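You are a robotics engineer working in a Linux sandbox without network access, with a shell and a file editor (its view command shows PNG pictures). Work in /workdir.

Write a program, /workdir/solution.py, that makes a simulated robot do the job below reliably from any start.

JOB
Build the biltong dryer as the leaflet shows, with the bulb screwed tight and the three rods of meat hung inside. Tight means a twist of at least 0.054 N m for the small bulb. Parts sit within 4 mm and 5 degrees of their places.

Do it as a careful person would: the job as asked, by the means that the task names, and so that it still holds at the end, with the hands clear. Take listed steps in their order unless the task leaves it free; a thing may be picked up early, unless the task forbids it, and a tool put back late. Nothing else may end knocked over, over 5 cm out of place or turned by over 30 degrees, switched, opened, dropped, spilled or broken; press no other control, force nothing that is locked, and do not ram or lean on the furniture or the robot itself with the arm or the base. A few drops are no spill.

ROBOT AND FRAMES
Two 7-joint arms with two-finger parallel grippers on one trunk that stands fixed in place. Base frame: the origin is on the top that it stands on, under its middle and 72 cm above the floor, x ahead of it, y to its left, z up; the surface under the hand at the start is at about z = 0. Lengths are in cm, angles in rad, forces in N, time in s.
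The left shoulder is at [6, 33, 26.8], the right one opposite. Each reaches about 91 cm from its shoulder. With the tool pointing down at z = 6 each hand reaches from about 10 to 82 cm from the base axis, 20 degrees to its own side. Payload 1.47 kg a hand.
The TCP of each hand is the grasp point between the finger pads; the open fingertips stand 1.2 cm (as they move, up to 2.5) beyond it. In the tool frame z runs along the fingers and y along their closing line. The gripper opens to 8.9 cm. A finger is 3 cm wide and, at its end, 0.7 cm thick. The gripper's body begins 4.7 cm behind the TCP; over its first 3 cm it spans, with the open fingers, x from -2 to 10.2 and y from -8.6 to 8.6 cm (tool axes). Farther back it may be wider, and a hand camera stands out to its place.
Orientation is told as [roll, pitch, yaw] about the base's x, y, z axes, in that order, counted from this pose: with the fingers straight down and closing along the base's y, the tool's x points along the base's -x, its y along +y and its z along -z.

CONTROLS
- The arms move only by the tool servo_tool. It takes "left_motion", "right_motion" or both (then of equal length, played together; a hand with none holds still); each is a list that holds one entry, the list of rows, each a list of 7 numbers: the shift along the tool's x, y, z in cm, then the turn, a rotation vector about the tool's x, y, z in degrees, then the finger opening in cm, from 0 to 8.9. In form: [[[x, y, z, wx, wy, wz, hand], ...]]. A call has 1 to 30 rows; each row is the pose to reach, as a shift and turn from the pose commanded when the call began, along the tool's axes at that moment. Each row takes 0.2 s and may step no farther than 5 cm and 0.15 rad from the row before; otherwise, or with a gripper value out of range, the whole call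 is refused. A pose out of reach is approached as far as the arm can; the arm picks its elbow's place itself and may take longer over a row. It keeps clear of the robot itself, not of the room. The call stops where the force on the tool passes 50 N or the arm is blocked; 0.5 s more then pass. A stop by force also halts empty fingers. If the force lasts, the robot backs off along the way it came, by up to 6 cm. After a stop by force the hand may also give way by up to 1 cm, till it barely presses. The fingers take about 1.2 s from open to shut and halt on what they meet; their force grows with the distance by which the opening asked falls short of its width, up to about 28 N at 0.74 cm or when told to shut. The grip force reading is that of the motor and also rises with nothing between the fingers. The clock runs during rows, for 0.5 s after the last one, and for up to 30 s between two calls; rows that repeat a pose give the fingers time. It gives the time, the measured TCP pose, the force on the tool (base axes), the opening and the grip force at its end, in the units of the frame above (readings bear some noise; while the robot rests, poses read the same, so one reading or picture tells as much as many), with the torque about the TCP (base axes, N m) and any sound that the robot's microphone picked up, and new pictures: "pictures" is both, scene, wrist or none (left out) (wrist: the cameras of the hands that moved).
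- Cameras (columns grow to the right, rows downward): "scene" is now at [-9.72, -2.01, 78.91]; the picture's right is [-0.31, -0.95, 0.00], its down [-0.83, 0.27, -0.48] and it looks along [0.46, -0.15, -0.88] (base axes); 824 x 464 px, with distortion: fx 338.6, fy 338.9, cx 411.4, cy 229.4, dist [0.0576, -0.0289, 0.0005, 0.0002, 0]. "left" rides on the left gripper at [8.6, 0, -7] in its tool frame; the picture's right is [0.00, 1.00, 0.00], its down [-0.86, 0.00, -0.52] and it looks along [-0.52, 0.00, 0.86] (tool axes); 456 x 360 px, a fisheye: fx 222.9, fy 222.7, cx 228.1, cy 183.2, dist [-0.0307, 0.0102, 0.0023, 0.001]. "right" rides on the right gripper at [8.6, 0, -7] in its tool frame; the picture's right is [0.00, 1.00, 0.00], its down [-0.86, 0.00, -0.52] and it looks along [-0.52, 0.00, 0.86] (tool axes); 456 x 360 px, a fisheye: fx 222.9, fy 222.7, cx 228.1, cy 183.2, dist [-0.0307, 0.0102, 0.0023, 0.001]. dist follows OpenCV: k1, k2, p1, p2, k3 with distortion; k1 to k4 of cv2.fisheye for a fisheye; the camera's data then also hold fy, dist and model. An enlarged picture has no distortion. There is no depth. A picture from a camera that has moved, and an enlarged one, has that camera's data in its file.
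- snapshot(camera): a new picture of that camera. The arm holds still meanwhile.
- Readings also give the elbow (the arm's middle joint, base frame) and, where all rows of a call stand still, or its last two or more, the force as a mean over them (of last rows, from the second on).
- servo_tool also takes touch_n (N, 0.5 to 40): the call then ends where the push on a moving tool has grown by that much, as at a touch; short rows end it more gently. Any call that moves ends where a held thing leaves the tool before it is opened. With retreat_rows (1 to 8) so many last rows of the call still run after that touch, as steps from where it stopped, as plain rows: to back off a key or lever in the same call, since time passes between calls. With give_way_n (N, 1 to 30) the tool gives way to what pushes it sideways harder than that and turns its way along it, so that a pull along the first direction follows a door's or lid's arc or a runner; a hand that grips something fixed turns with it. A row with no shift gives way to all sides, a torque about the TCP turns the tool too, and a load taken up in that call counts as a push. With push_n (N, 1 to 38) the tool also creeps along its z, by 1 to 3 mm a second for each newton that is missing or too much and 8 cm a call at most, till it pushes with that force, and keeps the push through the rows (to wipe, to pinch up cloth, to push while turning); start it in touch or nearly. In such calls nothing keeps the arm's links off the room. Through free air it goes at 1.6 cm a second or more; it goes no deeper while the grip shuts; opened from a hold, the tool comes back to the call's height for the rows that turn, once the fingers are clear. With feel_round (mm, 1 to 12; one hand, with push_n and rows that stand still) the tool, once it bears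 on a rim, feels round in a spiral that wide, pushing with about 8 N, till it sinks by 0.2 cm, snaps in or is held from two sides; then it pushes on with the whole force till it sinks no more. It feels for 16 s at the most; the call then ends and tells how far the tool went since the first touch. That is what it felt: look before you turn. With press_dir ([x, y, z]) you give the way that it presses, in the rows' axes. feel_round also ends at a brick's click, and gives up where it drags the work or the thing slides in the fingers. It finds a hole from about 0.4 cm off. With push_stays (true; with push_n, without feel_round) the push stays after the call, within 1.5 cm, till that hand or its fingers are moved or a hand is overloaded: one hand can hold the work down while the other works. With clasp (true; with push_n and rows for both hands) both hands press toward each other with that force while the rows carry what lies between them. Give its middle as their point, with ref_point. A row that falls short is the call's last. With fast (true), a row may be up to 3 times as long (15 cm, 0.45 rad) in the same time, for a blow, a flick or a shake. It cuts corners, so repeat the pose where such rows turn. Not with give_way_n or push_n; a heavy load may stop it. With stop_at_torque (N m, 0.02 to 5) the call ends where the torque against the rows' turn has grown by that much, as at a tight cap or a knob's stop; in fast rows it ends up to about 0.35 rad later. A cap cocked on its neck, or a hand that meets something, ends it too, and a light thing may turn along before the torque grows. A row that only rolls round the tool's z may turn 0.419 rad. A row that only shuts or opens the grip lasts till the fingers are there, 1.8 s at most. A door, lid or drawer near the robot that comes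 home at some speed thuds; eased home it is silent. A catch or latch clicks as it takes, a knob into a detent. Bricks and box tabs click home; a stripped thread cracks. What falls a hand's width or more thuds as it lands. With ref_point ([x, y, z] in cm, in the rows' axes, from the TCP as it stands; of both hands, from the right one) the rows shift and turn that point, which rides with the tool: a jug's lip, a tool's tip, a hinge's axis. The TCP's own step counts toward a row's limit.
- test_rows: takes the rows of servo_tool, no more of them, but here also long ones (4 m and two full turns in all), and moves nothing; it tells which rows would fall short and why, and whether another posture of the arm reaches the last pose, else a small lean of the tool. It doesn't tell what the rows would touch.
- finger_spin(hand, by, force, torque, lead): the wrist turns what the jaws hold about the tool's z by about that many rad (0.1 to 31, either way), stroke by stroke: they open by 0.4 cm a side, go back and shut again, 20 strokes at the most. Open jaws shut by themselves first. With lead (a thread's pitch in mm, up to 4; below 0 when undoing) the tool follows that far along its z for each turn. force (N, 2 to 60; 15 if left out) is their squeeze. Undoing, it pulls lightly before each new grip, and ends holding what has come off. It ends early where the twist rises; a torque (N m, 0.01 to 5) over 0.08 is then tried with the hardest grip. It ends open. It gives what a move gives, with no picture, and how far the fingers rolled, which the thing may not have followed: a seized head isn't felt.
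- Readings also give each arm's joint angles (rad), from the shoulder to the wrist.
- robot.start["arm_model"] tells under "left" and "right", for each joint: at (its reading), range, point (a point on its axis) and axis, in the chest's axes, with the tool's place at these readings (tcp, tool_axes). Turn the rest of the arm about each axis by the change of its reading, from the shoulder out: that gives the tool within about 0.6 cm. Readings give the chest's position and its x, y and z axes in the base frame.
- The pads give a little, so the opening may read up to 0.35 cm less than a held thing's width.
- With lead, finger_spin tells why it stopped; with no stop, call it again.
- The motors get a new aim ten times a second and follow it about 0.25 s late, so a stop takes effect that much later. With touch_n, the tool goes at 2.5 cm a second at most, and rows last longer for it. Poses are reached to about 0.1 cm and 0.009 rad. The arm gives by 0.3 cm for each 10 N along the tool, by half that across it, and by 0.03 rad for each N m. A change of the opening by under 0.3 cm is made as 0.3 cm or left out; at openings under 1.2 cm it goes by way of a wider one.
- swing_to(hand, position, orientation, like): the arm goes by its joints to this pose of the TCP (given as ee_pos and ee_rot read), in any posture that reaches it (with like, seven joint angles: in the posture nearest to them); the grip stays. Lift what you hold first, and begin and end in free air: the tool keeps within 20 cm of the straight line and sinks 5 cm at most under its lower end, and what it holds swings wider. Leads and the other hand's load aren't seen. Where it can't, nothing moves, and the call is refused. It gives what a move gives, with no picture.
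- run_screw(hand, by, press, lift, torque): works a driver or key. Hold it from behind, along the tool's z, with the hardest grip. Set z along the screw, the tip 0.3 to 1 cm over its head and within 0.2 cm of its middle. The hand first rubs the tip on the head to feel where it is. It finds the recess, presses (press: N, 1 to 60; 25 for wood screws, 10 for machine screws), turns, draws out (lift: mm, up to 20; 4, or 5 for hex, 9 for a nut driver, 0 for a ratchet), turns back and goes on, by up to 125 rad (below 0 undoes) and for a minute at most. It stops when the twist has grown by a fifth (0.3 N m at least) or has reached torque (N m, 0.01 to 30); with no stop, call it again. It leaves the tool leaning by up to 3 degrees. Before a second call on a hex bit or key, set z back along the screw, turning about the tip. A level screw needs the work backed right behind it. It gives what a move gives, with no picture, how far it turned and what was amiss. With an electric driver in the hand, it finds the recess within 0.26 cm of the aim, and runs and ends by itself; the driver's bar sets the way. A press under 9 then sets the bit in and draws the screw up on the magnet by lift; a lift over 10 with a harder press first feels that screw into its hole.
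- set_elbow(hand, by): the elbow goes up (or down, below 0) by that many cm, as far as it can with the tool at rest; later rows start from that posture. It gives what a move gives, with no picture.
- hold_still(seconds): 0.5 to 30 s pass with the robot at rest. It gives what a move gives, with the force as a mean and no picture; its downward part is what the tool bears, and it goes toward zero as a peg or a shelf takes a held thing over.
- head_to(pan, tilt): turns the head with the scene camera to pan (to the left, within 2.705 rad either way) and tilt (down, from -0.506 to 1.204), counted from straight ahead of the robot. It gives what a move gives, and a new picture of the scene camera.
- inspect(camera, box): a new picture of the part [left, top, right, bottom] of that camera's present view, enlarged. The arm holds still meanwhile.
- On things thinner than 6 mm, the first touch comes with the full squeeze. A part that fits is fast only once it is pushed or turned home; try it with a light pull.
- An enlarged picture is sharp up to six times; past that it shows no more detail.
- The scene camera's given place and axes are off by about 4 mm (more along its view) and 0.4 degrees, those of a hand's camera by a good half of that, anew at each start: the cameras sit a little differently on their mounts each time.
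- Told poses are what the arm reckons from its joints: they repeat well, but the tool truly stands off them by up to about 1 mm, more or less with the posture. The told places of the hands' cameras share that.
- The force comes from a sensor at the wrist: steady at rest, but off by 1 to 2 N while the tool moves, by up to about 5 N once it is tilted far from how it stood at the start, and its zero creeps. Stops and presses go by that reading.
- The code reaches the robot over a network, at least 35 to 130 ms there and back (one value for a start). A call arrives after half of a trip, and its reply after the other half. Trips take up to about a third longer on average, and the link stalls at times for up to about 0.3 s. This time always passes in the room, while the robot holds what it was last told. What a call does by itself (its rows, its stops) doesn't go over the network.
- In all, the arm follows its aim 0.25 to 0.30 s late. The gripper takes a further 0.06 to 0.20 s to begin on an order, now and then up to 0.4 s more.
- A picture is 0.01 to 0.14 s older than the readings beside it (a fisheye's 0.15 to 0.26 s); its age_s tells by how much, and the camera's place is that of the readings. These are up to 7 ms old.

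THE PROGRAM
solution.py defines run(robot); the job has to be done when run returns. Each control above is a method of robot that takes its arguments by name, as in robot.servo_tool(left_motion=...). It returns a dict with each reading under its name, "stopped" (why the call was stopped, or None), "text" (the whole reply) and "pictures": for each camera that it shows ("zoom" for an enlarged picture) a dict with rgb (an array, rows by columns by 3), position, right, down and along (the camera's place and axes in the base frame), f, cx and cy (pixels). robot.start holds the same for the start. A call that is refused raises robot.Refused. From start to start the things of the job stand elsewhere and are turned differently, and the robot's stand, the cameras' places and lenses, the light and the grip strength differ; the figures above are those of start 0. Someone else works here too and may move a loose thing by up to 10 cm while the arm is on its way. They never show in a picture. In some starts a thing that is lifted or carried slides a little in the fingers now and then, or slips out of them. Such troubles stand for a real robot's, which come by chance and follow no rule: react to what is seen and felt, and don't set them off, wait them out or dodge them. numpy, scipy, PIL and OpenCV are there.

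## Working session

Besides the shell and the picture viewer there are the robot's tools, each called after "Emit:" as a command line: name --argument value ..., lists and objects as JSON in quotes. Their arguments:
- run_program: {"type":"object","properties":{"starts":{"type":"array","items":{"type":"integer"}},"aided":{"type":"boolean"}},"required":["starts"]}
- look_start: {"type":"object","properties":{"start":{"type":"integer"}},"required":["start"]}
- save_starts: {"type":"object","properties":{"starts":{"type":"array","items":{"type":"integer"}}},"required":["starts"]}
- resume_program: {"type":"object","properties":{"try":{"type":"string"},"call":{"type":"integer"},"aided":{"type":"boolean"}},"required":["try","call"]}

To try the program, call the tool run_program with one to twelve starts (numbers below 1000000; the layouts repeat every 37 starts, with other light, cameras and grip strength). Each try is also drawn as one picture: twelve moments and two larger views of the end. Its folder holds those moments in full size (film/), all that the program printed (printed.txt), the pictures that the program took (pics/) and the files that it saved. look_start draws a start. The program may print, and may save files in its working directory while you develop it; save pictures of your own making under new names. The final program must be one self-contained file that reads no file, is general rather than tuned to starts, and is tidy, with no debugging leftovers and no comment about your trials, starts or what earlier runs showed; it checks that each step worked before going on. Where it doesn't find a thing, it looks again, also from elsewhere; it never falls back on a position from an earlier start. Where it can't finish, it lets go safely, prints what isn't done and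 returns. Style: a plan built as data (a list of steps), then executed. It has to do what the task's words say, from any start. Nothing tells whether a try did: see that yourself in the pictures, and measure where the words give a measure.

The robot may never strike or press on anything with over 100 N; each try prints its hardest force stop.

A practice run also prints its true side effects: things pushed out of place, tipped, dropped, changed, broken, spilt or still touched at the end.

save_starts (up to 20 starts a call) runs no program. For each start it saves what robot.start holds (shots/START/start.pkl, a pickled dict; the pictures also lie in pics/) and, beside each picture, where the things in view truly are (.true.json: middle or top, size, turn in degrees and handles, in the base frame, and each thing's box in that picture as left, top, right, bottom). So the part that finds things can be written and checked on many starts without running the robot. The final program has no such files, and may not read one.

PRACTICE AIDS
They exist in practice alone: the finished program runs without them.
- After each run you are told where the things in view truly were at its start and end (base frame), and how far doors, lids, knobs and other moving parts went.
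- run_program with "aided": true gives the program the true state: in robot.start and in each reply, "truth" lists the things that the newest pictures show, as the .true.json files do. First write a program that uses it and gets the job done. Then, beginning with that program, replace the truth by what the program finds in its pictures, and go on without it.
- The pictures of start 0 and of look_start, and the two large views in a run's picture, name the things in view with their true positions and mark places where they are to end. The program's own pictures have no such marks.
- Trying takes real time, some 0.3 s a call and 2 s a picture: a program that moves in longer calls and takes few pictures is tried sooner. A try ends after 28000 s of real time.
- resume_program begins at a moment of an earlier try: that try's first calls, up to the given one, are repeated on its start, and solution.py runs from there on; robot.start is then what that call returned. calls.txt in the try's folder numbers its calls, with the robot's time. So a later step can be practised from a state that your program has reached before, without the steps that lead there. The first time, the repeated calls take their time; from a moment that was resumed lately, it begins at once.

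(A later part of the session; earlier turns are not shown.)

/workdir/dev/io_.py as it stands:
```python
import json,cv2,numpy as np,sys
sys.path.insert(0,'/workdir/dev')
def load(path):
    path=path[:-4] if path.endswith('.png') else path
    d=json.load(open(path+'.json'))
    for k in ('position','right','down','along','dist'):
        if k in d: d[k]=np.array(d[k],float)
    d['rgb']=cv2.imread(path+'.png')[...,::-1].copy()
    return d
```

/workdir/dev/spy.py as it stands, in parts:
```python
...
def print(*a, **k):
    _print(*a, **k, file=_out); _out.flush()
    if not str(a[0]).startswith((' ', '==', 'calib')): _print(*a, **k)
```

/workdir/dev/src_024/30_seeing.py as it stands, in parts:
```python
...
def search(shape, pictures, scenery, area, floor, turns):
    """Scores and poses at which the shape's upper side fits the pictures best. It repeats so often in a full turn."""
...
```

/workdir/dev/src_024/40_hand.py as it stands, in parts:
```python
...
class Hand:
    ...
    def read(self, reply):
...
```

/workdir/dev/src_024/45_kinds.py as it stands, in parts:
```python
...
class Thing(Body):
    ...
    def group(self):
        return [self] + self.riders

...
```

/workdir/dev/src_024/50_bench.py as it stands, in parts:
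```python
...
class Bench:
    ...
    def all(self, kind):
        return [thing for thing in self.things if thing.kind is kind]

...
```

```bash
cd /workdir && cat > /tmp/t.py <<'E'
import pickle,glob,sys,numpy as np
np.set_printoptions(precision=2,suppress=True,linewidth=200)
for run in sys.argv[1:]:
    for f in sorted(glob.glob(f'/workdir/runs/{run}/state_*.pkl')):
        st=pickle.load(open(f,'rb'))
        print(run[4:],f[-6:-4],*[ '%s %s e%s |'%(s[0],np.array(rep[s+'_joint angles']),np.array(rep[s+'_elbow']).round()) for s,(a,o,rep) in zip(('left','right'),st['hands'])])
st=pickle.load(open(f,'rb'))
m=st['start']['arm_model']
for s in m:
    print(s, m[s].keys() if isinstance(m[s],dict) else type(m[s]))
    print(m[s])
E
python3 /tmp/t.py 024_start27 024_start24 024_start28 | cut -c1-1500
```

```text
start27 00 l [-0.64 -0.65  0.26  2.22  0.47  1.72  1.09] e[-4. 24. 53.] | r [-0.26 -0.57 -0.15  2.19  0.24  1.66  1.15] e[ -5. -31.  54.] |
start27 01 l [-0.69  0.15  1.7   2.22 -0.2   0.96 -3.02] e[12. 31. 56.] | r [-0.26 -0.57 -0.15  2.19  0.24  1.66  1.15] e[ -5. -31.  54.] |
start27 02 l [-1.13  0.4   2.07  2.47 -0.42  0.67 -0.07] e[14. 39. 55.] | r [-0.26 -0.57 -0.15  2.19  0.24  1.66  1.15] e[ -5. -31.  54.] |
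start27 03 l [-1.44  0.31  2.25  2.52 -0.3   0.85  1.04] e[11. 38. 56.] | r [-0.26 -0.57 -0.15  2.19  0.24  1.66  1.15] e[ -5. -31.  54.] |
start24 00 l [ 0.36 -0.69 -0.39  2.25  0.1   1.56  1.52] e[-7. 40. 52.] | r [-0.31 -0.55 -0.12  2.17  0.25  1.68  1.09] e[ -4. -30.  55.] |
start24 01 l [ 2.62 -0.77 -1.43  2.17 -0.83  1.24 -1.65] e[26. 39. 48.] | r [-0.31 -0.55 -0.12  2.17  0.25  1.68  1.09] e[ -4. -30.  55.] |
start24 02 l [ 1.18 -0.02 -0.24  2.23 -0.01  0.92  1.8 ] e[ 9. 29. 56.] | r [-0.31 -0.55 -0.12  2.17  0.25  1.68  1.09] e[ -4. -30.  55.] |
start24 03 l [ 2.43 -0.53 -1.59  2.25 -0.62  0.99 -0.56] e[21. 39. 52.] | r [-0.31 -0.55 -0.12  2.17  0.25  1.68  1.09] e[ -4. -30.  55.] |
start24 04 l [ 1.8   0.33 -0.77  2.    0.27  0.9   0.69] e[ 7. 20. 53.] | r [-0.31 -0.55 -0.12  2.17  0.25  1.68  1.09] e[ -4. -30.  55.] |
start24 05 l [ 1.78  0.26 -0.75  1.75  0.18  1.21  0.78] e[ 7. 21. 54.] | r [-0.31 -0.55 -0.12  2.17  0.25  1.68  1.09] e[ -4. -30.  55.] |
start24 06 l [ 1.01 -0.33 -0.26  2.32 -0.09  1.15  0.6 ] e[ 5. 38. 56.] | r [-0.31 -0.55 -0.12  2.17  0.25  1.68  1.09] e[ -4. -30.  55.] |
start24 07 l [ 1.4   0.06 -0.55  1.94  0.03  1.15 -0.92] e[10. 27. 56.] | r [-0.31 -0.55 -0.12  2.17  0.25  1.68  1.09] e[ -4. -30.  55.] |
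start24 08 l [ 1.29 -0.22 -0.23  2.22 -0.07  1.14 -0.68] e[ 7. 35. 57.] | r [-0.31 -0.55 -0.12  2.17  0.25  1.68  1.09] e[ -4. -30.  55.] |
start24 09 l [ 0.29 -0.68 -0.37  2.25  0.12  1.56  1.53] e[-8. 39. 53.] | r [ 0.63 -0.33  0.27  2.32 -0.17  1.03 -0.4 ] e[  2. -35.  56.] |
start24 10 l [ 0.29 -0.68 -0.37  2.25  0.12  1.56  1.53] e[-8. 39. 53.] | r [ 0.5  -0.17  0.26  2.15  0.25  1.32 -0.7 ] e[  5. -32.  56.] |
start24 11 l [ 0.29 -0.68 -0.37  2.25  0.12  1.56  1.53] e[-8. 39. 53.] | r [ 0.45 -0.26  0.37  2.23  0.09  1.17 -0.59] e[  3. -33.  56.] |
start24 12 l [ 0.29 -0.68 -0.37  2.25  0.12  1.56  1.53] e[-8. 39. 53.] | r [ 0.79 -0.28  0.06  2.16  0.01  1.25 -1.59] e[  4. -35.  56.] |
start24 13 l [ 1.17  0.15 -0.24  1.65  0.02  1.61 -0.06] e[11. 25. 55.] | r [-0.28 -0.56 -0.13  2.19  0.25  1.66  1.15] e[ -5. -31.  54.] |
start28 00 l [ 0.26 -0.76 -0.09  2.35  0.28  1.49  1.75] e[-10.  38.  52.] | r [ 0.19 -0.7  -0.68  2.12 -0.08  1.71  1.28] e[ -9. -39.  52.] |
start28 01 l [ 0.33  0.37  0.84  1.86 -0.33  1.06 -2.76] e[18. 25. 53.] | r [ 0.19 -0.7  -0.68  2.12 -0.08  1.71  1.28] e[ -9. -39.  52.] |
start28 02 l [ 0.48  0.31  0.66  1.9  -0.23  1.   -0.6 ] e[16. 24. 54.] | r [ 0.19 -0.7  -0.68  2.12 -0.08  1.71  1.28] e[ -9. -39.  52.] |
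start28 03 l [ 0.44  0.33  0.78  1.96 -0.36  1.22 -0.17] e[16. 24. 53.] | r [ 0.19 -0.7  -0.68  2.12 -0.08  1.71  1.28] e[ -9. -39.  52.] |
start28 04 l [ 0.58  0.72  0.78  1.49 -0.53  1.16  1.45] e[22. 18. 46.] | r [ 0.19 -0.7  -0.68  2.12 -0.08  1.71  1.28] e[ -9. -39.  52.] |
start28 05 l [ 0.56  0.81  1.05  1.19 -0.68  1.49 -1.65] e[23. 17. 45.] | r [ 0.19 -0.7  -0.68  2.12 -0.08  1.71  1.28] e[ -9. -39.  52.] |
start28 06 l [-0.59 -0.69  1.25  2.1   0.66  1.36  0.41] e[-6. 19. 50.] | r [ 0.19 -0.7  -0.68  2.12 -0.08  1.71  1.28] e[ -9. -39.  52.] |
start28 07 l [ 0.21  0.45  0.97  1.62 -0.39  1.29 -0.34] e[20. 26. 52.] | r [ 0.19 -0.7  -0.68  2.12 -0.08  1.71  1.28] e[ -9. -39.  52.] |
start28 08 l [ 0.09  0.3   1.22  1.84 -0.32  1.23 -0.17] e[16. 27. 54.] | r [ 0.19 -0.7  -0.68  2.12 -0.08  1.71  1.28] e[ -9. -39.  52.] |
start28 09 l [-0.62 -0.87  0.41  2.3   0.65  1.76  1.3 ] e[-9. 20. 49.] | r [ 1.45 -0.76 -0.57  2.55 -0.64  1.21 -0.36] e[  7. -50.  51.] |
start28 10 l [-0.62 -0.87  0.41  2.3   0.65  1.76  1.3 ] e[-9. 20. 49.] | r [ 1.66 -0.68 -0.86  2.34 -0.3   1.46 -0.55] e[ 11. -48.  52.] |
start28 11 l [-0.62 -0.87  0.41  2.3   0.65  1.76  1.3 ] e[-9. 20. 49.] | r [ 1.34 -0.65 -0.56  2.46 -0.34  1.28 -0.59] e[  5. -48.  53.] |
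start28 12 l [-0.62 -0.87  0.41  2.3   0.65  1.76  1.3 ] e[-9. 20. 49.] | r [ 1.49 -0.72 -0.62  2.38 -0.41  1.4  -1.56] e[  8. -49.  52.] |
start28 13 l [ 0.56  0.56  0.74  1.2  -0.26  1.75  0.46] e[20. 20. 50.] | r [ 0.02 -0.62 -0.58  2.12 -0.01  1.7   1.18] e[ -8. -36.  53.] |
left dict_keys(['at', 'range', 'point', 'axis', 'slides', 'tcp', 'tool_axes'])
{'at': [0.70651, -0.13666, -0.20892, 2.0841, -0.03054, 1.19119, -2.63073], 'range': [[-3.05433, 3.05433], [-2.02458, 2.05949], [-3.05433, 3.05433], [-0.05236, 3.15905], [-3.05433, 3.05433], [-1.65806, 3.10669], [-3.05433, 3.05433]], 'point': [[6.0, 33.0, 0.0], [6.0, 33.0, 0.0], [2.96, 35.59, 29.03], [7.54, 33.12, 29.73], [37.91, 16.37, 24.24], [37.91, 16.37, 24.24], [44.55, 12.66, 14.54]], 'axis': [[0.0, 0.0, -1.0], [0.6492, 0.7606, 0.0], [0.1037, -0.0885, -0.9907], [0.4787, 0.8775, -0.0283], [-0.8104, 0.454, 0.3704], [0.4888, 0.8724, 0.0001], [-0.0002, 0.0, 1.0]], 'slides': [False, False, False, False, False, False, False], 'tcp': [44.55, 12.66, -0.44], 'tool_axes': [[-1.0, -0.0001, -0.0002], [-0.0001, 1.0, 0.0], [0.0002, 0.0, -1.0]]}
right dict_keys(['at', 'range', 'point', 'axis', 'slides', 'tcp', 'tool_axes'])
{'at': [1.53449, -0.80931, -0.94789, 2.1574, -0.62867, 1.54078, -2.34956], 'range': [[-3.05433, 3.05433], [-2.02458, 2.05949], [-3.05433, 3.05433], [-0.05236, 3.15905], [-3.05433, 3.05433], [-1.65806, 3.10669], [-3.05433, 3.05433]], 'point': [[6.0, -33.0, 0.0], [6.0, -33.0, 0.0], [5.23, -54.19, 20.22], [9.57, -52.24, 22.44], [37.01, -30.96, 27.67], [37.01, -30.96, 27.67], [42.35, -25.56, 17.97]], 'axis': [[0.0, 0.0, 1.0], [-0.9993, 0.0364, 0.0], [-0.0263, -0.7233, 0.6901], [-0.5626, 0.5813, 0.5878], [0.7028, 0.7108, -0.0303], [-0.7111, 0.7031, 0.0001], [-0.0003, -0.0001, -1.0]], 'slides': [False, False, False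, False, False, False, False], 'tcp': [42.35, -25.56, 2.99], 'tool_axes': [[-1.0, 0.001, 0.0003], [0.001, 1.0, -0.0001], [-0.0003, -0.0001, -1.0]]}
```

```bash
cd /workdir && for d in runs/024_start*; do echo "$(basename $d) $(awk '/== step 0/{p=1} /== step 1/{p=0} p' $d/log.txt | grep -E 'spin|stop' | sed -e 's/the twist at the wrist rose to the torque asked for/TQ/' -e 's/ w 2.*//' -e 's/F .*//'| tr '\n' ' ' | tr -s ' ' | cut -c1-230)"; done; ls runs/024_start24 runs/024_start24/film | head -60 | tr '\n' ' '
```

```text
024_start13  stop 127.5 [31.34, -13.47, 8.77] spin None 18.326 (31.23 -13.45 8.55 y-32.3 t0.3) spin TQ 0.192 (31.23 -13.42 8.51 y-54.1 t0.2) 
024_start16  stop 125.6 [31.39, -8.41, 8.65] spin None 18.326 (31.27 -8.43 8.37 y-28.9 t0.1) spin TQ 0.192 (31.27 -8.43 8.34 y-54.7 t0.2) 
024_start19  stop 128.2 [31.14, -13.51, 8.74] spin None 18.326 (31.11 -13.57 8.49 y-31.8 t0.5) spin TQ 0.175 (31.10 -13.57 8.47 y-53.8 t0.6) 
024_start24  stop 127.2 [31.43, -3.38, 8.74] spin TQ 18.396 (32.05 -3.11 8.55 y-1.3 t0.7) spin TQ 0.017 (32.05 -3.10 8.54 y-4.7 t0.7) 
024_start26  stop 128.0 [26.2, -8.47, 9.03] spin TQ 18.326 (26.92 -8.05 8.64 y-4.1 t0.5) spin TQ 0.035 (26.93 -8.04 8.63 y-7.7 t0.4) 
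024_start27  stop 131.7 [31.22, -3.46, 8.81] spin None 18.5 (31.16 -3.46 8.45 y-36.4 t1.1) spin TQ 0.175 (31.16 -3.46 8.42 y-57.4 t0.9) 
024_start28  stop 193.3 [31.27, -13.49, 8.46] spin None 18.326 (31.16 -13.54 8.28 y-32.1 t1.0) spin TQ 0.192 (31.14 -13.56 8.27 y-53.2 t1.1) 
024_start29  stop 131.0 [31.2, -13.45, 8.71] spin None 18.326 (31.13 -13.44 8.42 y-32.7 t0.6) spin TQ 0.175 (31.13 -13.44 8.38 y-53.9 t0.4) 
024_start31  stop 128.0 [31.14, -13.52, 8.61] spin None 18.326 (31.22 -13.51 8.40 y-31.4 t0.9) spin TQ 0.192 (31.23 -13.51 8.37 y-53.1 t0.9) 
024_start32  stop 131.3 [31.12, -13.46, 8.83] spin None 18.326 (31.23 -13.49 8.49 y-32.0 t1.0) spin TQ 0.192 (31.20 -13.48 8.49 y-53.4 t1.0) 
024_start33  stop 127.2 [26.13, -8.52, 8.81] spin None 18.326 (26.14 -8.55 8.56 y-34.4 t0.8) spin TQ 0.175 (26.13 -8.54 8.53 y-55.7 t0.8) 
024_start35  stop 131.9 [26.19, -18.55, 8.82] spin None 18.5 (26.23 -18.57 8.53 y-48.7 t0.5) spin TQ 0.157 (26.23 -18.57 8.52 y118.6 t0.4) 
```

```bash
cd /workdir && cat > solution.py <<'E'
import numpy as np
def show(r,tag):
    print(tag, r['time_s'], r['left_ee_pos'], r['left_ee_rot'], r['left_joint angles'], r['left_elbow'], r['left_contact_force'], r.get('fingers rolled'), r['stopped'] if 'stopped' in r else '')
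def run(robot):
    show(robot.start,'start')
    for k in range(8):
        r=robot.finger_spin(hand='left',by=3.0,torque=0.08,lead=2.8)
        show(r,k)
        if k==0: print(r['text'][:300], '...', r['text'][-400:])
        if r['stopped']: break
E
```

```text
(no output)
```

Emit:
resume_program --try "024_start24" --call 65

```text
start 24: the program ran to its end; ended at 273 s after 7 calls; force stops 0; side effects: none; picture: runs/025_start24/film.png
truly, at the start (base frame, cm): dryer base middle [31.1, -3.5, 2.2], turned -90.0 degrees; bulb guard middle [38.4, 49.4, 3.3], turned -17.0 degrees; drip dish middle [19.9, 44.5, 1.8], turned 63.0 degrees; end board middle [48.1, 33.0, 8.1], turned 180.0 degrees; window pane middle [39.5, 33.0, 7.4], turned -90.0 degrees; drip dish middle [24.3, 33.9, 2.0], turned -78.0 degrees; end board middle [52.7, 33.0, 8.1], turned 180.0 degrees; window pane middle [43.7, 33.0, 7.4], turned -90.0 degrees; rod of biltong middle [43.5, -40.0, 8.6], turned -90.0 degrees; rod of biltong middle [47.7, -40.0, 8.6], turned -90.0 degrees; rod of biltong middle [51.9, -40.0, 8.6], turned -90.0 degrees; dryer lid middle [25.2, -48.1, 2.2], turned -96.0 degrees; round fan middle [25.5, 26.0, 2.2], turned -90.0 degrees; small bulb middle [34.1, 29.0, 3.3], turned -90.0 degrees; biltong dryer leaflet middle [54.6, -3.7, 13.3], turned -90.0 degrees; panel rack middle [38.5, 33.0, 1.6], turned -90.0 degrees
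truly, at the end (base frame, cm): dryer base middle [31.3, -3.1, 2.2], turned -90.0 degrees; bulb guard middle [38.4, 49.4, 3.3], turned -17.0 degrees; drip dish middle [19.9, 44.5, 1.8], turned 63.0 degrees; end board middle [48.1, 33.0, 8.1], turned 180.0 degrees; window pane middle [39.5, 33.0, 7.4], turned -90.0 degrees; drip dish middle [24.3, 33.9, 2.0], turned -78.0 degrees; end board middle [52.7, 33.0, 8.1], turned 180.0 degrees; window pane middle [43.7, 33.0, 7.4], turned -90.0 degrees; rod of biltong middle [43.5, -40.0, 8.6], turned -90.0 degrees; rod of biltong middle [47.7, -40.0, 8.6], turned -90.0 degrees; rod of biltong middle [51.9, -40.0, 8.6], turned -90.0 degrees; dryer lid middle [25.2, -48.1, 2.2], turned -96.0 degrees; round fan middle [25.5, 26.0, 2.2], turned -90.0 degrees; small bulb middle [31.4, -3.1, 5.5], turned -98.0 degrees; biltong dryer leaflet middle [54.6, -3.7, 13.3], turned -90.0 degrees; rod stand middle [38.5, -40.0, 7.1], turned -90.0 degrees
start 132.9 [31.22, -3.47, 9.25] [-0.002, -0.002, 2.176] [2.897, -0.372, -1.911, 2.297, -0.508, 0.785, 0.374] [19.12, 31.2, 53.5] [0.3, -0.1, 0.2] None None
0 141.8 [31.17, -3.39, 9.15] [-0.003, -0.002, -0.822] [2.728, -0.953, -1.611, 2.238, -1.08, 1.175, -2.253] [30.08, 37.91, 43.6] [0.2, 0.2, 0.1] 3.002 None
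time_s: 141.8
left_ee_pos: [31.17, -3.39, 9.15]
left_ee_rot: [-0.003, -0.002, -0.822]
left_contact_force: [0.2, 0.2, 0.1]
left_mean force: [-0.34, -0.03, -0.01]
left_ft_torque: [-0.02, 0.03, 0.0]
left_grip_width: 3.85
left_finger_force: 0.0
left_joint angles: [2.728, -0.953, -1.611, 2.238, -1.08, 1. ...  0.0]
right_mean force: [0.01, 0.32, -0.21]
right_ft_torque: [-0.05, -0.01, 0.01]
right_grip_width: 8.89
right_finger_force: 0.2
right_joint angles: [-0.311, -0.546, -0.12, 2.168, 0.246, 1.682, 1.089]
right_elbow: [-4.41, -30.31, 54.51]
chest position: [-0.0, 0.03, 26.8]
chest axes: [[1.0, 0.0, 0.0], [0.0, 1.0, 0.0], [0.0, 0.0, 1.0]]
head pan, tilt: [-0.026, 1.016]
fingers rolled: 3.002
strokes: 2
1 165.0 [31.17, -3.36, 9.0] [-0.007, -0.005, -0.681] [2.723, -0.899, -1.632, 2.25, -1.044, 1.119, -2.135] [29.31, 37.6, 44.8] [0.4, -0.4, 0.1] 3.002 None
2 188.5 [31.23, -3.31, 8.88] [-0.013, -0.003, -0.55] [2.724, -0.86, -1.653, 2.255, -1.014, 1.08, -2.025] [28.69, 37.31, 45.6] [0.2, 0.0, 0.0] 3.002 None
3 211.9 [31.37, -3.22, 8.76] [-0.014, 0.007, -0.414] [2.728, -0.836, -1.669, 2.251, -0.986, 1.061, -1.911] [28.31, 37.11, 46.1] [0.4, -0.2, 0.1] 3.002 None
4 235.4 [31.36, -3.15, 8.62] [-0.005, 0.014, -0.272] [2.738, -0.81, -1.684, 2.251, -0.962, 1.047, -1.782] [27.9, 36.69, 46.62] [0.1, -0.1, 0.0] 3.002 None
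5 251.9 [31.38, -3.08, 8.5] [-0.011, 0.01, -1.183] [2.731, -0.967, -1.628, 2.232, -1.084, 1.178, -2.621] [30.4, 37.9, 43.19] [0.1, -0.2, 0.0] 3.002 None
6 273.3 [31.38, -3.11, 8.54] [0.014, 0.009, 1.248] [2.805, -0.538, -1.817, 2.286, -0.698, 0.852, -0.436] [22.92, 33.51, 51.3] [0.3, -0.3, 0.5] 0.524 the twist at the wrist rose to the torque asked for
```

```bash
cd /workdir && grep -n "" runs/024_start27/calls.txt | sed -n '148,175p' | cut -c1-60 | tr '\n' ';' ; cat > solution.py <<'E'
import numpy as np, math
def show(r,tag):
    print(tag, r['time_s'], r['left_ee_pos'], r['left_ee_rot'], r['left_joint angles'], r['left_elbow'], r['left_contact_force'], r.get('stopped'), r['text'].split('head pan')[-1][20:220].replace('\n',' | '))
def run(robot):
    r=robot.start; show(r,'start')
    r=robot.set_elbow(hand='left',by=30); show(r,'elbow')
    r=robot.set_elbow(hand='left',by=30); show(r,'elbow')
    x,y,z=r['left_ee_pos']; j=r['left_joint angles']; b=math.atan2(y-33,x-6)
    like=[-b,0,0,2.0,0,1.2,(r['left_ee_rot'][2]-b)%(2*math.pi)-math.pi]
    print(like)
    try: r=robot.swing_to(hand='left',position=r['left_ee_pos'],orientation=r['left_ee_rot'],like=like); show(r,'swing')
    except robot.Refused as e: print(e)
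    r=robot.set_elbow(hand='left',by=30); show(r,'elbow')
E
```

```text
148:148 322.1 s inspect;149:149 325.5 s servo_tool;150:150 326.4 s servo_tool;151:151 326.5 s snapshot;152:152 326.6 s snapshot;153:153 326.6 s test_rows;154:154 331.6 s servo_tool;155:155 331.7 s snapshot;156:156 331.7 s test_rows;157:157 336.1 s servo_tool;158:158 336.1 s snapshot;159:159 336.2 s test_rows;160:160 339.4 s servo_tool;161:161 339.4 s snapshot;162:162 339.5 s test_rows;163:163 342.5 s servo_tool;164:164 344.3 s servo_tool;165:165 344.3 s snapshot;166:166 368.8 s test_rows;167:167 368.9 s test_rows;168:168 369.0 s test_rows;169:169 376.6 s servo_tool;170:170 377.6 s servo_tool;171:171 377.6 s inspect;172:172 377.7 s inspect;173:173 383.3 s servo_tool;174:174 383.3 s inspect;175:175 387.0 s servo_tool;
```

Emit:
resume_program --try "024_start24" --call 70

```text
start 24: the program ran to its end; ended at 228 s after 4 calls; force stops 0; side effects: none; picture: runs/026_start24/film.png
truly, at the start (base frame, cm): dryer base middle [31.1, -3.5, 2.2], turned -90.0 degrees; bulb guard middle [38.4, 49.4, 3.3], turned -17.0 degrees; drip dish middle [19.9, 44.5, 1.8], turned 63.0 degrees; end board middle [48.1, 33.0, 8.1], turned 180.0 degrees; window pane middle [39.5, 33.0, 7.4], turned -90.0 degrees; drip dish middle [24.3, 33.9, 2.0], turned -78.0 degrees; end board middle [52.7, 33.0, 8.1], turned 180.0 degrees; window pane middle [43.7, 33.0, 7.4], turned -90.0 degrees; rod of biltong middle [43.5, -40.0, 8.6], turned -90.0 degrees; rod of biltong middle [47.7, -40.0, 8.6], turned -90.0 degrees; rod of biltong middle [51.9, -40.0, 8.6], turned -90.0 degrees; dryer lid middle [25.2, -48.1, 2.2], turned -96.0 degrees; round fan middle [25.5, 26.0, 2.2], turned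 -90.0 degrees; small bulb middle [34.1, 29.0, 3.3], turned -90.0 degrees; biltong dryer leaflet middle [54.6, -3.7, 13.3], turned -90.0 degrees; panel rack middle [38.5, 33.0, 1.6], turned -90.0 degrees
truly, at the end (base frame, cm): dryer base middle [32.1, -3.1, 2.2], turned -101.0 degrees; bulb guard middle [38.4, 49.4, 3.3], turned -17.0 degrees; drip dish middle [19.9, 44.5, 1.8], turned 63.0 degrees; end board middle [48.1, 33.0, 8.1], turned 180.0 degrees; window pane middle [39.5, 33.0, 7.4], turned -90.0 degrees; drip dish middle [24.3, 33.9, 2.0], turned -78.0 degrees; end board middle [52.7, 33.0, 8.1], turned 180.0 degrees; window pane middle [43.7, 33.0, 7.4], turned -90.0 degrees; rod of biltong middle [43.5, -40.0, 8.6], turned -90.0 degrees; rod of biltong middle [47.7, -40.0, 8.6], turned -90.0 degrees; rod of biltong middle [51.9, -40.0, 8.6], turned -90.0 degrees; dryer lid middle [25.2, -48.1, 2.2], turned -96.0 degrees; round fan middle [25.5, 26.0, 2.2], turned -90.0 degrees; small bulb middle [32.2, -3.1, 5.5], turned -112.0 degrees; biltong dryer leaflet middle [54.6, -3.7, 13.3], turned -90.0 degrees; rod stand middle [38.5, -40.0, 7.1], turned -90.0 degrees
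start 222.0 [31.93, -3.11, 17.54] [0.004, -0.012, -0.082] [2.615, -0.771, -1.433, 2.166, -0.831, 1.244, -1.653] [25.82, 38.5, 48.3] [0.3, -0.4, -0.1] None 16]
elbow 223.4 [31.97, -3.08, 17.52] [0.007, -0.012, -0.08] [2.412, -0.166, -1.424, 2.222, -0.218, 0.953, -2.105] [12.5, 31.8, 55.8] [0.3, -0.2, 0.1] None 16]
elbow 224.3 [31.95, -3.12, 17.54] [0.005, -0.012, -0.08] [2.414, -0.168, -1.424, 2.222, -0.22, 0.953, -2.103] [12.59, 31.88, 55.79] [0.2, -0.3, 0.2] None 16]
[0.947802395416729, 0, 0, 2.0, 0, 1.2, -2.2737902581730642]
swing 226.8 [31.97, -3.14, 17.54] [0.005, -0.012, -0.08] [1.049, -0.021, -0.096, 2.225, -0.017, 0.935, -2.257] [8.71, 29.3, 56.21] [0.2, 0.0, -0.1] None 16]
elbow 227.6 [31.93, -3.12, 17.53] [0.005, -0.012, -0.08] [1.051, -0.023, -0.096, 2.227, -0.019, 0.934, -2.257] [8.71, 29.3, 56.21] [-0.2, -0.4, 0.1] None 16]
```

Emit:
resume_program --try "024_start27" --call 170

```text
start 27: the program ran to its end; ended at 387 s after 4 calls; force stops 0; side effects: none; picture: runs/027_start27/film.png
truly, at the start (base frame, cm): dryer base middle [31.0, -3.5, 2.2], turned -90.0 degrees; bulb guard middle [34.7, 42.0, 4.0], turned 0.0 degrees; drip dish middle [22.3, 48.5, 1.9], turned 66.0 degrees; end board middle [48.0, 34.3, 8.1], turned -178.0 degrees; window pane middle [39.4, 34.1, 7.4], turned -88.0 degrees; drip dish middle [24.5, 38.3, 2.0], turned 79.0 degrees; end board middle [52.5, 34.5, 8.1], turned -178.0 degrees; window pane middle [43.6, 34.2, 7.4], turned -88.0 degrees; rod of biltong middle [46.0, -41.6, 8.6], turned -91.0 degrees; rod of biltong middle [50.2, -41.7, 8.6], turned -91.0 degrees; rod of biltong middle [54.4, -41.8, 8.6], turned -91.0 degrees; dryer lid middle [28.4, -46.7, 2.3], turned 125.0 degrees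; round fan middle [23.7, 28.8, 2.2], turned -47.0 degrees; small bulb middle [34.1, 29.9, 3.3], turned -88.0 degrees; biltong dryer leaflet middle [54.8, -3.0, 13.3], turned -89.0 degrees; panel rack middle [38.4, 34.1, 1.6], turned -88.0 degrees
truly, at the end (base frame, cm): dryer base middle [31.0, -3.4, 2.2], turned -90.0 degrees; bulb guard middle [31.1, -3.5, 5.7], turned -75.0 degrees; drip dish middle [31.1, 3.4, 2.3], turned 90.0 degrees; end board middle [50.7, 34.6, 8.1], turned -175.0 degrees; window pane middle [42.2, 33.8, 7.4], turned -85.0 degrees; drip dish middle [27.0, 37.2, 2.0], turned 82.0 degrees; end board middle [55.3, 35.0, 8.1], turned -175.0 degrees; window pane middle [46.4, 34.2, 7.4], turned -85.0 degrees; rod of biltong middle [46.0, -41.6, 8.6], turned -91.0 degrees; rod of biltong middle [50.2, -41.7, 8.6], turned -91.0 degrees; rod of biltong middle [54.4, -41.8, 8.6], turned -91.0 degrees; dryer lid middle [28.4, -46.7, 2.3], turned 125.0 degrees; round fan middle [26.7, 27.6, 2.2], turned -44.0 degrees; small bulb middle [31.2, -3.4, 5.5], turned -103.0 degrees; panel rack middle [41.2, 33.7, 1.6], turned -85.0 degrees; rod stand middle [41.0, -41.5, 7.1], turned -91.0 degrees
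start 377.6 [29.12, 37.83, 11.95] [0.025, 0.026, 1.377] [-2.047, 1.749, 2.004, 2.817, -1.176, 1.881, -0.969] [-3.19, 61.19, 23.8] [0.3, 0.3, 0.4] None 19]
elbow 379.4 [29.11, 37.88, 11.95] [0.023, 0.024, 1.377] [-2.929, 0.754, 2.653, 2.937, -0.382, 0.963, -1.684] [-9.8, 38.89, 51.27] [-0.2, 0.1, 0.6] None 19]
elbow 380.4 [29.09, 37.89, 11.94] [0.022, 0.026, 1.377] [-3.016, 0.73, 2.749, 2.943, -0.3, 0.941, -1.749] [-9.5, 37.0, 51.89] [-0.1, 0.2, 0.3] None 19]
[-0.20869639170006238, 0, 0, 2.0, 0, 1.2, -1.9732890452898555]
swing 385.5 [29.11, 37.9, 11.93] [0.021, 0.024, 1.379] [0.469, -0.881, -0.761, 2.916, -0.628, 1.072, -1.485] [-10.4, 45.42, 48.39] [0.3, -0.2, 0.4] None 19]
elbow 386.7 [29.11, 37.9, 11.9] [0.021, 0.024, 1.38] [0.112, -0.726, -0.377, 2.946, -0.288, 0.935, -1.758] [-9.51, 36.7, 52.0] [0.4, -0.1, 1.0] None 19]
```

```bash
cd /workdir && cat > dev/sum.py <<'E'
"""summary of the logs of a batch: sum.py 024"""
import glob,re,sys,numpy as np
for d in sorted(glob.glob(f'/workdir/runs/{sys.argv[1]}_start*')):
    L=open(d+'/log.txt').read(); parts=L.split('== step ')
    out=[]
    for p in parts[1:]:
        k=int(p.split()[0]); notes=[]
        n=len(re.findall('lowered',p))
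        if n!=1: notes.append(f'low×{n}')
        for key,tag in (('no reach','nr'),('option refused','or'),('travel stop','TS'),('travel not possible','TNP'),('SLIP','SLIP'),('   failed','FAIL'),('swing','sw')):
            c=p.count(key)
            if c: notes.append(f'{tag}{c}')
        ex=[max(map(float,m.split())) for m in re.findall(r'examine [a-z ]+?((?: \d\.\d\d)+) \(',p)]
        he=[float(x) for x in re.findall(r'held (\d\.\d\d)',p)]; ba=[float(x) for x in re.findall(r'   base (\d\.\d\d)',p)]; ne=[float(x) for x in re.findall(r'near (\d\.\d\d)',p)]
        for tag,v,lim in (('ex',ex,0.52),('held',he,0.5),('base',ba,0.6),('near',ne,0.45)):
            if v and min(v)<lim: notes.append(f'{tag}{min(v):.2f}')
        for m in re.findall(r'placed \[(.*?)\]',p):
            e=np.array(m.split(),float)
            if np.linalg.norm(e[:3])>0.27 or np.linalg.norm(e[3:5])>0.05: notes.append('err%.2f/%.2f'%(np.linalg.norm(e[:3]),np.linalg.norm(e[3:5])))
        if notes: out.append(f'{k}:'+','.join(notes))
    s=parts[0]
    print(d.split('_')[-1], f"survey nr{s.count('no reach')} tnp{s.count('not possible')} calls{re.search(r'calls (.*?) ',parts[1]).group(1) if len(parts)>1 else '-'} |", ' '.join(out))
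E
python3 dev/sum.py 024; grep -v "^   cand\|no reach" runs/024_start28/log.txt | head -24 | cut -c1-170
```

```text
start13 survey nr0 tnp0 calls42 | 0:ex0.51 2:TS1,TNP1,SLIP1 5:low×2
start16 survey nr0 tnp0 calls42 | 1:nr1 5:low×3 11:base0.53
start19 survey nr0 tnp0 calls42 | 1:TS1,TNP1,SLIP1 3:TS1,TNP1,SLIP1 6:low×2 7:low×2
start24 survey nr0 tnp0 calls42 | 0:base0.23 11:TS1,TNP1,SLIP1
start26 survey nr0 tnp0 calls42 | 7:low×2
start27 survey nr0 tnp0 calls43 | 3:low×0,nr14,or1,FAIL6
start28 survey nr0 tnp0 calls80 | 6:low×3 11:base0.57
start29 survey nr0 tnp0 calls42 | 
start31 survey nr0 tnp0 calls42 | 6:low×5
start32 survey nr0 tnp0 calls43 | 1:FAIL1,ex0.38
start33 survey nr0 tnp0 calls42 | 9:ex0.51
start35 survey nr0 tnp0 calls42 | 4:nr6 6:low×2
calib (31.34 -13.56 0.03 y-0.1 t0.1) [('0.94', 0.04), ('0.95', 0.07), ('0.93', 0.04), ('0.73', 0.04), ('0.84', 0.04), ('0.89', 0.03), ('0.90', 0.0)]
calib (31.34 -13.56 0.03 y-0.1 t0.1) [('0.94', 0.04), ('0.95', 0.07), ('0.93', 0.04), ('0.73', 0.04), ('0.84', 0.04), ('0.89', 0.03), ('0.90', 0.0)]
calib (31.34 -13.56 0.03 y-0.1 t0.1) [('0.94', 0.04), ('0.95', 0.07), ('0.93', 0.04), ('0.73', 0.04), ('0.84', 0.04), ('0.89', 0.03), ('0.90', 0.0)]
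  base (31.34 -13.56 0.03 y-0.1 t0.1)
  rack (38.56 23.02 -0.07 y-0.1 t0.1)
  bulb (34.16 19.02 0.73 y-0.1 t0.1)
  pane (39.56 23.01 0.63 y-0.1 t0.1)
  pane (43.76 23.01 0.62 y-0.1 t0.1)
  end board (48.16 23.00 0.62 y-0.1 t0.1)
  end board (52.76 22.99 0.62 y-0.1 t0.1)
  leaflet (54.96 -14.37 0.06 y-5.0 t0.1)
  lid (29.83 -56.62 0.83 y-75.3 t1.3)
  fan (17.41 21.77 0.27 y0.0 t2.0)
  dish (29.37 25.64 0.78 y8.8 t1.5)
  dish (30.66 35.68 0.67 y-46.0 t0.8)
  guard (35.83 7.31 0.21 y-0.0 t8.5)
  rod stand (44.96 -53.83 0.23 y-2.7 t0.2)
  rod (49.96 -54.06 3.83 y-2.7 t0.2)
  rod (54.15 -54.26 3.83 y-2.7 t0.2)
  rod (58.35 -54.46 3.83 y-2.7 t0.2)
== step 0 screw in the bulb calls 80 cpu 82
  take left (34.16 19.02 5.65 y29.9 t9.7) put (31.33 -13.55 8.05 y-0.1 t9.9)
   examine rack 0.64 (38.56 23.02 -0.07 y-0.1 t0.1) -> (38.54 23.00 -0.12 y-0.1 t0.1) 31
   examine bulb 0.73 (34.14 19.01 0.70 y-0.1 t0.1) -> (34.15 19.03 0.74 y-0.1 t0.2) 30
```

```bash
cd /workdir && grep "cand rod stand" runs/024_start28/log.txt; for a in "31 6" "28 6" "16 5" "19 6" "19 7" "26 7" "35 6" "13 5"; do set -- $a; echo "## $a"; awk "/== step $2 /{p=1} /== step $(($2+1)) /{p=0} p" runs/024_start$1/log.txt | grep -E "sight|stop|lowered|placed" | sed -e 's/the force on.*//' -e "s/'//g" | cut -c1-230; done
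```

```text
   cand rod stand 0.18 0.46 (44.99 -53.88 0.11 y-2.4 t0.2)
   cand rod stand 0.15 0.42 (63.36 -54.67 0.11 y177.5 t0.1)
   cand rod stand 0.11 0.36 (49.21 -53.94 0.07 y-3.3 t0.1)
   cand rod stand 0.23 0.48 (44.96 -53.83 0.23 y-2.7 t0.2)
   cand rod stand 0.17 0.45 (63.31 -54.70 0.19 y177.2 t0.2)
   cand rod stand 0.12 0.34 (40.84 -53.53 0.14 y-3.0 t0.2)
## 31 6
   sight (31.22 -13.45 0.02 y-0.0 t0.2) held 0.80 [-0.146  0.027 -0.148  0.001  0.011 -0.001] [0.96, 0.76, 0.82] [(31.26 -24.99 1.03 y-89.8 t0.1), (31.21 -2.03 1.09 y89.6 t0.2)] 87
   stop 453.5 [36.81, -13.76, 28.52] F [0.2, -0.1, -0.7] T [-0.08, -0.02, 0.03] w 0.78 
   lowered to 13.17 (0, 0)
   sight (31.21 -13.51 0.08 y-0.1 t0.3) held 0.80 [ 0.048  0.011 -0.053 -0.005  0.005  0.001] [0.96, 0.75, 0.83] [(31.25 -25.01 1.07 y-90.0 t0.8), (31.21 -2.16 1.13 y89.2 t0.5)] 90
   stop 461.0 [36.81, -13.75, 28.62] F [-0.1, 0.2, -1.0] T [-0.12, 0.02, 0.0] w 0.78 
   lowered to 13.26 (0, 0)
   sight (31.18 -13.43 0.02 y-0.1 t0.3) held 0.82 [-0.026 -0.007 -0.016 -0.001  0.     0.   ] [0.94, 0.71, 0.79] [(31.25 -24.95 1.00 y-89.9 t0.1), (31.25 -2.07 1.05 y89.4 t0.4)] 93
   stop 468.4 [36.75, -13.47, 28.54] F [0.1, -0.2, -0.5] T [0.12, 0.0, 0.0] w 0.78 
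   lowered to 13.27 (0, 0.15)
   sight (31.18 -13.44 0.03 y-0.1 t0.3) held 0.80 [-0.012  0.004  0.026 -0.003 -0.002 -0.   ] [0.98, 0.81, 0.80] [(31.24 -24.96 1.02 y-89.9 t0.1), (31.25 -2.04 1.07 y89.7 t0.2)] 96
   stop 476.1 [36.86, -13.85, 28.52] F [0.5, 0.0, -0.8] T [-0.12, 0.01, 0.03] w 0.78 
   lowered to 13.21 (0, -0.15)
   sight (31.19 -13.45 0.03 y-0.1 t0.4) held 0.79 [ 0.003  0.005  0.031 -0.001  0.002 -0.   ] [0.98, 0.83, 0.74] [(31.25 -24.96 1.02 y-89.9 t0.1), (31.26 -2.04 1.04 y89.7 t0.1)] 99
   stop 494.9 [36.83, -13.72, 15.26] F [-0.4, -0.2, 0.1] T [0.13, 0.11, 0.0] w 0.78 
   lowered to -0.09 (0.1, 0)
   placed [-0.008  0.017 -0.117  0.001  0.006  0.001]
## 28 6
   sight (31.25 -13.54 0.05 y-0.1 t0.3) held 0.73 [-0.165  0.016 -0.224 -0.005  0.003 -0.006] [0.80, 0.79, 0.73] [(31.21 -25.07 1.09 y-90.4 t0.3), (31.27 -2.01 1.08 y89.7 t0.1)] 101
   stop 493.0 [36.67, -13.66, 28.61] F [0.8, 0.3, -0.8] T [0.09, 0.04, -0.04] w 0.76 
   lowered to 13.31 (0, 0)
   sight (31.22 -13.58 0.04 y-0.1 t0.3) held 0.71 [ 0.078 -0.001 -0.035  0.002 -0.001  0.001] [0.74, 0.73, 0.73] [(31.17 -25.10 1.11 y-90.4 t0.3), (31.22 -2.04 1.10 y89.7 t0.1)] 104
   stop 500.5 [36.77, -13.7, 28.58] F [0.2, 0.2, 0.0] T [-0.13, 0.12, 0.03] w 0.76 
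   lowered to 13.32 (0, 0)
   sight (31.21 -13.57 0.05 y-0.1 t0.2) held 0.73 [-0.036 -0.005 -0.001 -0.005  0.003  0.   ] [0.79, 0.76, 0.77] [(31.13 -25.06 1.16 y-90.2 t0.1), (31.26 -2.04 1.09 y89.9 t0.1)] 107
   stop 519.4 [36.64, -13.52, 15.3] F [-0.2, 0.3, -1.4] T [-0.01, 0.12, 0.07] w 0.76 
   lowered to 0.03 (0, 0.15)
   placed [-0.074  0.017 -0.022  0.001  0.005 -0.003]
## 16 5
   sight (31.23 -8.59 -0.03 y-0.1 t0.0) held 0.90 [ 0.026  0.023  0.056  0.002  0.004 -0.006] [0.91, 0.91, 0.85] [] 76
   stop 407.0 [31.27, 2.97, 16.6] F [-0.4, 0.4, -1.2] T [-0.07, -0.05, 0.01] w 1.19 
   lowered to 1.17 (0, 0)
   sight (31.19 -8.51 -0.06 y-0.0 t0.1) held 0.93 [-0.057  0.03   0.025  0.002 -0.     0.005] [0.99, 0.95, 0.95] [] 79
   stop 412.7 [31.24, 3.01, 16.6] F [-0.5, 1.0, -1.1] T [-0.06, -0.06, 0.03] w 1.19 
   lowered to 1.18 (0, 0)
   sight (31.19 -8.48 -0.07 y-0.1 t0.1) held 0.94 [ 0.018 -0.005  0.023  0.001  0.     0.002] [0.97, 0.97, 0.97] [] 82
   stop 418.4 [31.25, 3.15, 15.47] F [-0.3, 0.6, 0.4] T [-0.14, 0.06, 0.03] w 1.19 
   lowered to 0.03 (0, 0.15)
   placed [ 0.032 -0.028  0.024  0.002 -0.002  0.001]
## 19 6
   sight (31.18 -13.55 0.04 y0.0 t0.1) held 0.77 [-0.064  0.025 -0.162 -0.008  0.002 -0.005] [0.82, 0.68, 0.84] [(31.17 -25.05 1.09 y-90.0 t0.1), (31.25 -2.11 1.10 y89.9 t0.2)] 101
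   stop 534.2 [36.66, -13.62, 28.63] F [0.2, -0.3, -1.8] T [0.05, 0.03, 0.01] w 0.76 
   lowered to 13.27 (0, 0)
   sight (31.15 -13.51 0.02 y0.0 t0.1) held 0.77 [-0.032 -0.006 -0.029  0.002  0.002  0.   ] [0.94, 0.69, 0.84] [(31.18 -24.99 1.06 y-90.1 t0.1), (31.21 -2.05 1.09 y89.8 t0.1)] 104
   stop 553.7 [36.69, -13.69, 15.34] F [-0.2, 0.3, 0.3] T [0.17, 0.11, 0.02] w 0.76 
   lowered to 0.03 (0, 0)
   placed [-0.067 -0.163 -0.042  0.     0.007  0.001]
## 19 7
   sight (31.15 -13.57 0.07 y0.0 t0.1) held 0.78 [ 0.048 -0.003 -0.24  -0.011  0.007 -0.001] [0.81, 0.61, 0.93] [(31.18 -25.08 1.13 y-90.5 t0.1), (31.18 -2.08 1.13 y89.8 t0.1)] 115
   stop 595.0 [25.73, -13.55, 28.54] F [-0.2, -0.3, -1.4] T [0.04, 0.03, 0.04] w 0.76 
   lowered to 13.24 (0, 0)
   sight (31.11 -13.51 0.01 y0.0 t0.2) held 0.76 [ 0.007  0.008  0.016 -0.001  0.008 -0.002] [0.92, 0.56, 0.91] [(31.14 -25.02 1.07 y-90.4 t0.1), (31.14 -2.02 1.07 y89.8 t0.2)] 118
   stop 614.1 [25.62, -13.47, 15.25] F [-0.4, -0.3, 0.5] T [0.25, -0.03, 0.01] w 0.76 
   lowered to -0.01 (0, 0)
   placed [-0.056  0.001 -0.056  0.001  0.01   0.001]
## 26 7
   sight (27.00 -8.07 0.01 y-3.2 t0.1) held 0.75 [-0.049 -0.006 -0.135 -0.007  0.007 -0.001] [0.88, 0.47, 0.93] [(26.33 -19.59 1.07 y-93.4 t0.2), (27.67 3.43 1.09 y86.5 t0.1)] 98
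   stop 487.4 [21.51, -7.9, 28.68] F [0.0, 0.3, -1.0] T [-0.1, 0.01, 0.03] w 0.74 
   lowered to 13.33 (0, 0)
   sight (27.00 -8.07 -0.01 y-3.3 t0.1) held 0.72 [ 0.017 -0.009  0.067 -0.008  0.003 -0.002] [0.91, 0.44, 0.88] [(26.31 -19.58 1.06 y-93.4 t0.2), (27.68 3.43 1.08 y86.6 t0.1)] 101
   stop 508.1 [21.48, -7.73, 15.44] F [0.1, 0.5, -0.5] T [-0.08, 0.03, -0.01] w 0.74 
   lowered to 0.04 (0, 0)
   placed [-0.14   0.024 -0.028  0.004  0.012  0.001]
## 35 6
   sight (26.27 -18.59 0.01 y-0.1 t0.1) held 0.78 [-0.079  0.01  -0.102 -0.004  0.009 -0.005] [0.79, 0.81, 0.74] [(26.19 -30.21 1.07 y-90.1 t0.2), (26.33 -7.14 1.06 y89.7 t0.1)] 87
   stop 468.9 [31.84, -18.71, 28.71] F [0.3, 0.2, -1.0] T [0.0, 0.11, 0.03] w 0.75 
   lowered to 13.33 (0, 0)
   sight (26.25 -18.55 0.00 y-0.1 t0.1) held 0.77 [ 0.069  0.008 -0.101 -0.002 -0.005  0.002] [0.76, 0.84, 0.73] [(26.18 -30.17 1.07 y-90.1 t0.2), (26.32 -7.11 1.06 y89.8 t0.1)] 90
   stop 488.2 [31.69, -18.66, 15.37] F [0.1, 0.0, -0.2] T [-0.13, 0.08, 0.04] w 0.75 
   lowered to 0.10 (0, 0)
   placed [-0.118  0.026  0.086  0.001  0.008 -0.001]
## 13 5
   sight (31.32 -13.47 0.02 y-0.0 t0.1) held 0.93 [-0.04  -0.009  0.079 -0.002  0.001  0.001] [0.99, 0.95, 0.85] [] 80
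   stop 417.4 [31.3, -1.98, 16.54] F [-0.2, -0.3, -1.0] T [0.07, 0.05, 0.0] w 1.2 
   lowered to 1.03 (0, 0)
   sight (31.26 -13.43 -0.03 y-0.0 t0.1) held 0.94 [-0.025 -0.01  -0.106  0.003  0.001  0.001] [0.94, 0.97, 0.95] [] 83
   stop 424.7 [31.3, -2.02, 15.41] F [-0.4, 0.0, 0.4] T [0.04, -0.02, 0.0] w 1.2 
   lowered to 0.06 (0, 0)
   placed [-0.021 -0.009  0.034  0.002  0.     0.004]
```

```bash
cd /workdir && cat > /tmp/t.py <<'E'
import glob,re,collections,itertools,numpy as np
R=collections.defaultdict(list)
for d in sorted(glob.glob('/workdir/runs/02[24]_start*')):
    s=open(d+'/log.txt').read().split('== step')[0]
    c=re.findall(r'cand ([a-z ]+) (\d\.\d\d) (\d\.\d\d) \((\S+) (\S+)',s)
    for k,g in itertools.groupby(c,key=lambda x:x[0]):
        g=[(float(a)*float(b),float(x),float(y)) for _,a,b,x,y in g]
        if k=='dish' or len(g)>3:
            best=[]; 
            for e in sorted(g,reverse=True):
                if all(np.hypot(e[1]-o[1],e[2]-o[2])>3 for o in best): best.append(e)
            n=2 if k=='dish' else 1
            R[k].append((best[n-1][0],best[n][0] if len(best)>n else 0,d[-11:]))
        else:
            b=max(g); R[k].append((b[0],max([e[0] for e in g if np.hypot(e[1]-b[1],e[2]-b[2])>3],default=0),d[-11:]))
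for k,v in R.items():
    print(k,' '.join('%.2f/%.2f'%(a,b) for a,b,_ in sorted(v)[:9]), '| worst ratio', ['%.2f %s'%(b/a,d) for a,b,d in sorted(v,key=lambda e:-e[1]/e[0])[:2]])
E
python3 /tmp/t.py
```

```text
base 0.17/0.00 0.17/0.00 0.17/0.04 0.17/0.00 0.17/0.00 0.19/0.00 0.19/0.00 0.19/0.00 0.19/0.00 | worst ratio ['0.21 024_start33', '0.19 024_start26']
rack 0.10/0.04 0.15/0.04 0.15/0.03 0.16/0.04 0.16/0.04 0.17/0.05 0.17/0.03 0.17/0.04 0.17/0.04 | worst ratio ['0.37 022_start24', '0.28 022_start21']
rod stand 0.08/0.06 0.09/0.06 0.10/0.06 0.10/0.07 0.10/0.07 0.10/0.07 0.10/0.07 0.10/0.07 0.10/0.07 | worst ratio ['0.81 022_start17', '0.80 022_start20']
leaflet 0.18/0.15 0.20/0.14 0.23/0.16 0.23/0.16 0.25/0.15 0.25/0.18 0.25/0.10 0.26/0.07 0.26/0.08 | worst ratio ['0.83 022_start24', '0.74 024_start27']
lid 0.18/0.07 0.19/0.07 0.20/0.05 0.21/0.06 0.21/0.04 0.21/0.05 0.22/0.07 0.22/0.05 0.22/0.05 | worst ratio ['0.37 022_start24', '0.36 024_start24']
fan 0.14/0.03 0.15/0.04 0.15/0.04 0.16/0.03 0.16/0.04 0.16/0.04 0.16/0.03 0.16/0.03 0.16/0.05 | worst ratio ['0.29 024_start27', '0.28 022_start21']
dish 0.16/0.04 0.18/0.06 0.18/0.06 0.19/0.00 0.20/0.05 0.20/0.05 0.20/0.00 0.20/0.00 0.21/0.06 | worst ratio ['0.41 024_start33', '0.34 024_start35']
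guard 0.13/0.03 0.14/0.05 0.16/0.05 0.17/0.04 0.18/0.03 0.19/0.04 0.19/0.03 0.19/0.04 0.20/0.00 | worst ratio ['0.38 022_start22', '0.31 024_start33']
```

```bash
cd /workdir && cat dev/st.py dev/t9.py; grep -n "def " dev/eng.py
```

```text
exec(open('/workdir/dev/eng.py').read())
KINDS={k.name: k for k in (BASE, BULB, GUARD, DISH, BOARD, PANE, ROD, LID, FAN, LEAFLET, RACK, STAND)}
def state(run,k):
    st=pickle.load(open(f'/workdir/runs/{run}/state_{k:02d}.pkl','rb')); things=[]
    for n,pose,place,_ in st['things']:
        t=Thing(KINDS[n],pose); t.riders=[]; t.place=place; things.append(t)
    for t,(_,_,_,h) in zip(things,st['things']):
        if h is not None: t.ride(things[h])
    return things
def shot(run,k): return pickle.load(open(f'/workdir/runs/{run}/shot_{k:03d}.pkl','rb'))
exec(open('/workdir/dev/eng.py').read())
S=shots(sys.argv[1]); sel=[int(a) for a in sys.argv[3:]]
ims=[]
for k in sel:
    s=S[k-1]; im=s['data']['rgb'][...,::-1].copy()
    im=cv2.resize(im,None,fx=600/im.shape[1],fy=600/im.shape[1],interpolation=cv2.INTER_CUBIC)
    cv2.putText(im,'%d %s %s'%(k,s['camera'],s['tag']),(4,14),0,.45,(0,255,255)); ims.append(im)
sheet(ims,int(sys.argv[2]))
6:def overlay(bodies,pic,sc=2,scenery=()):
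15:def outline(im,pic,placed,sc,col=(0,255,255)):
22:def sheet(ims,cols,out='/workdir/pics/a.png'):
28:def shots(run):
32:def screens_of(s): return [(a,Solid(b)) for a,b in s['screens']] if 'screens' in s else [(p,so) for p,w in s['hands'].values() for so in gripper_solids(round(float(np.clip(w,0,OPEN)),1))]
33:def pic_of(s,mount=None,slack=None): return Picture(s['data'],mount or Estimate(s['mount']),slack,screens_of(s))
34:def rectify(p,frame,z,hx,hy,res=20,grid=2):
45:def truth(start):
50:def true_poses(start,name):
52:def where(p): return '(%.2f %.2f %.2f y%.1f t%.1f)' % (*p[:3, 3], math.degrees(heading(p)), math.degrees(tilt(p)))
```

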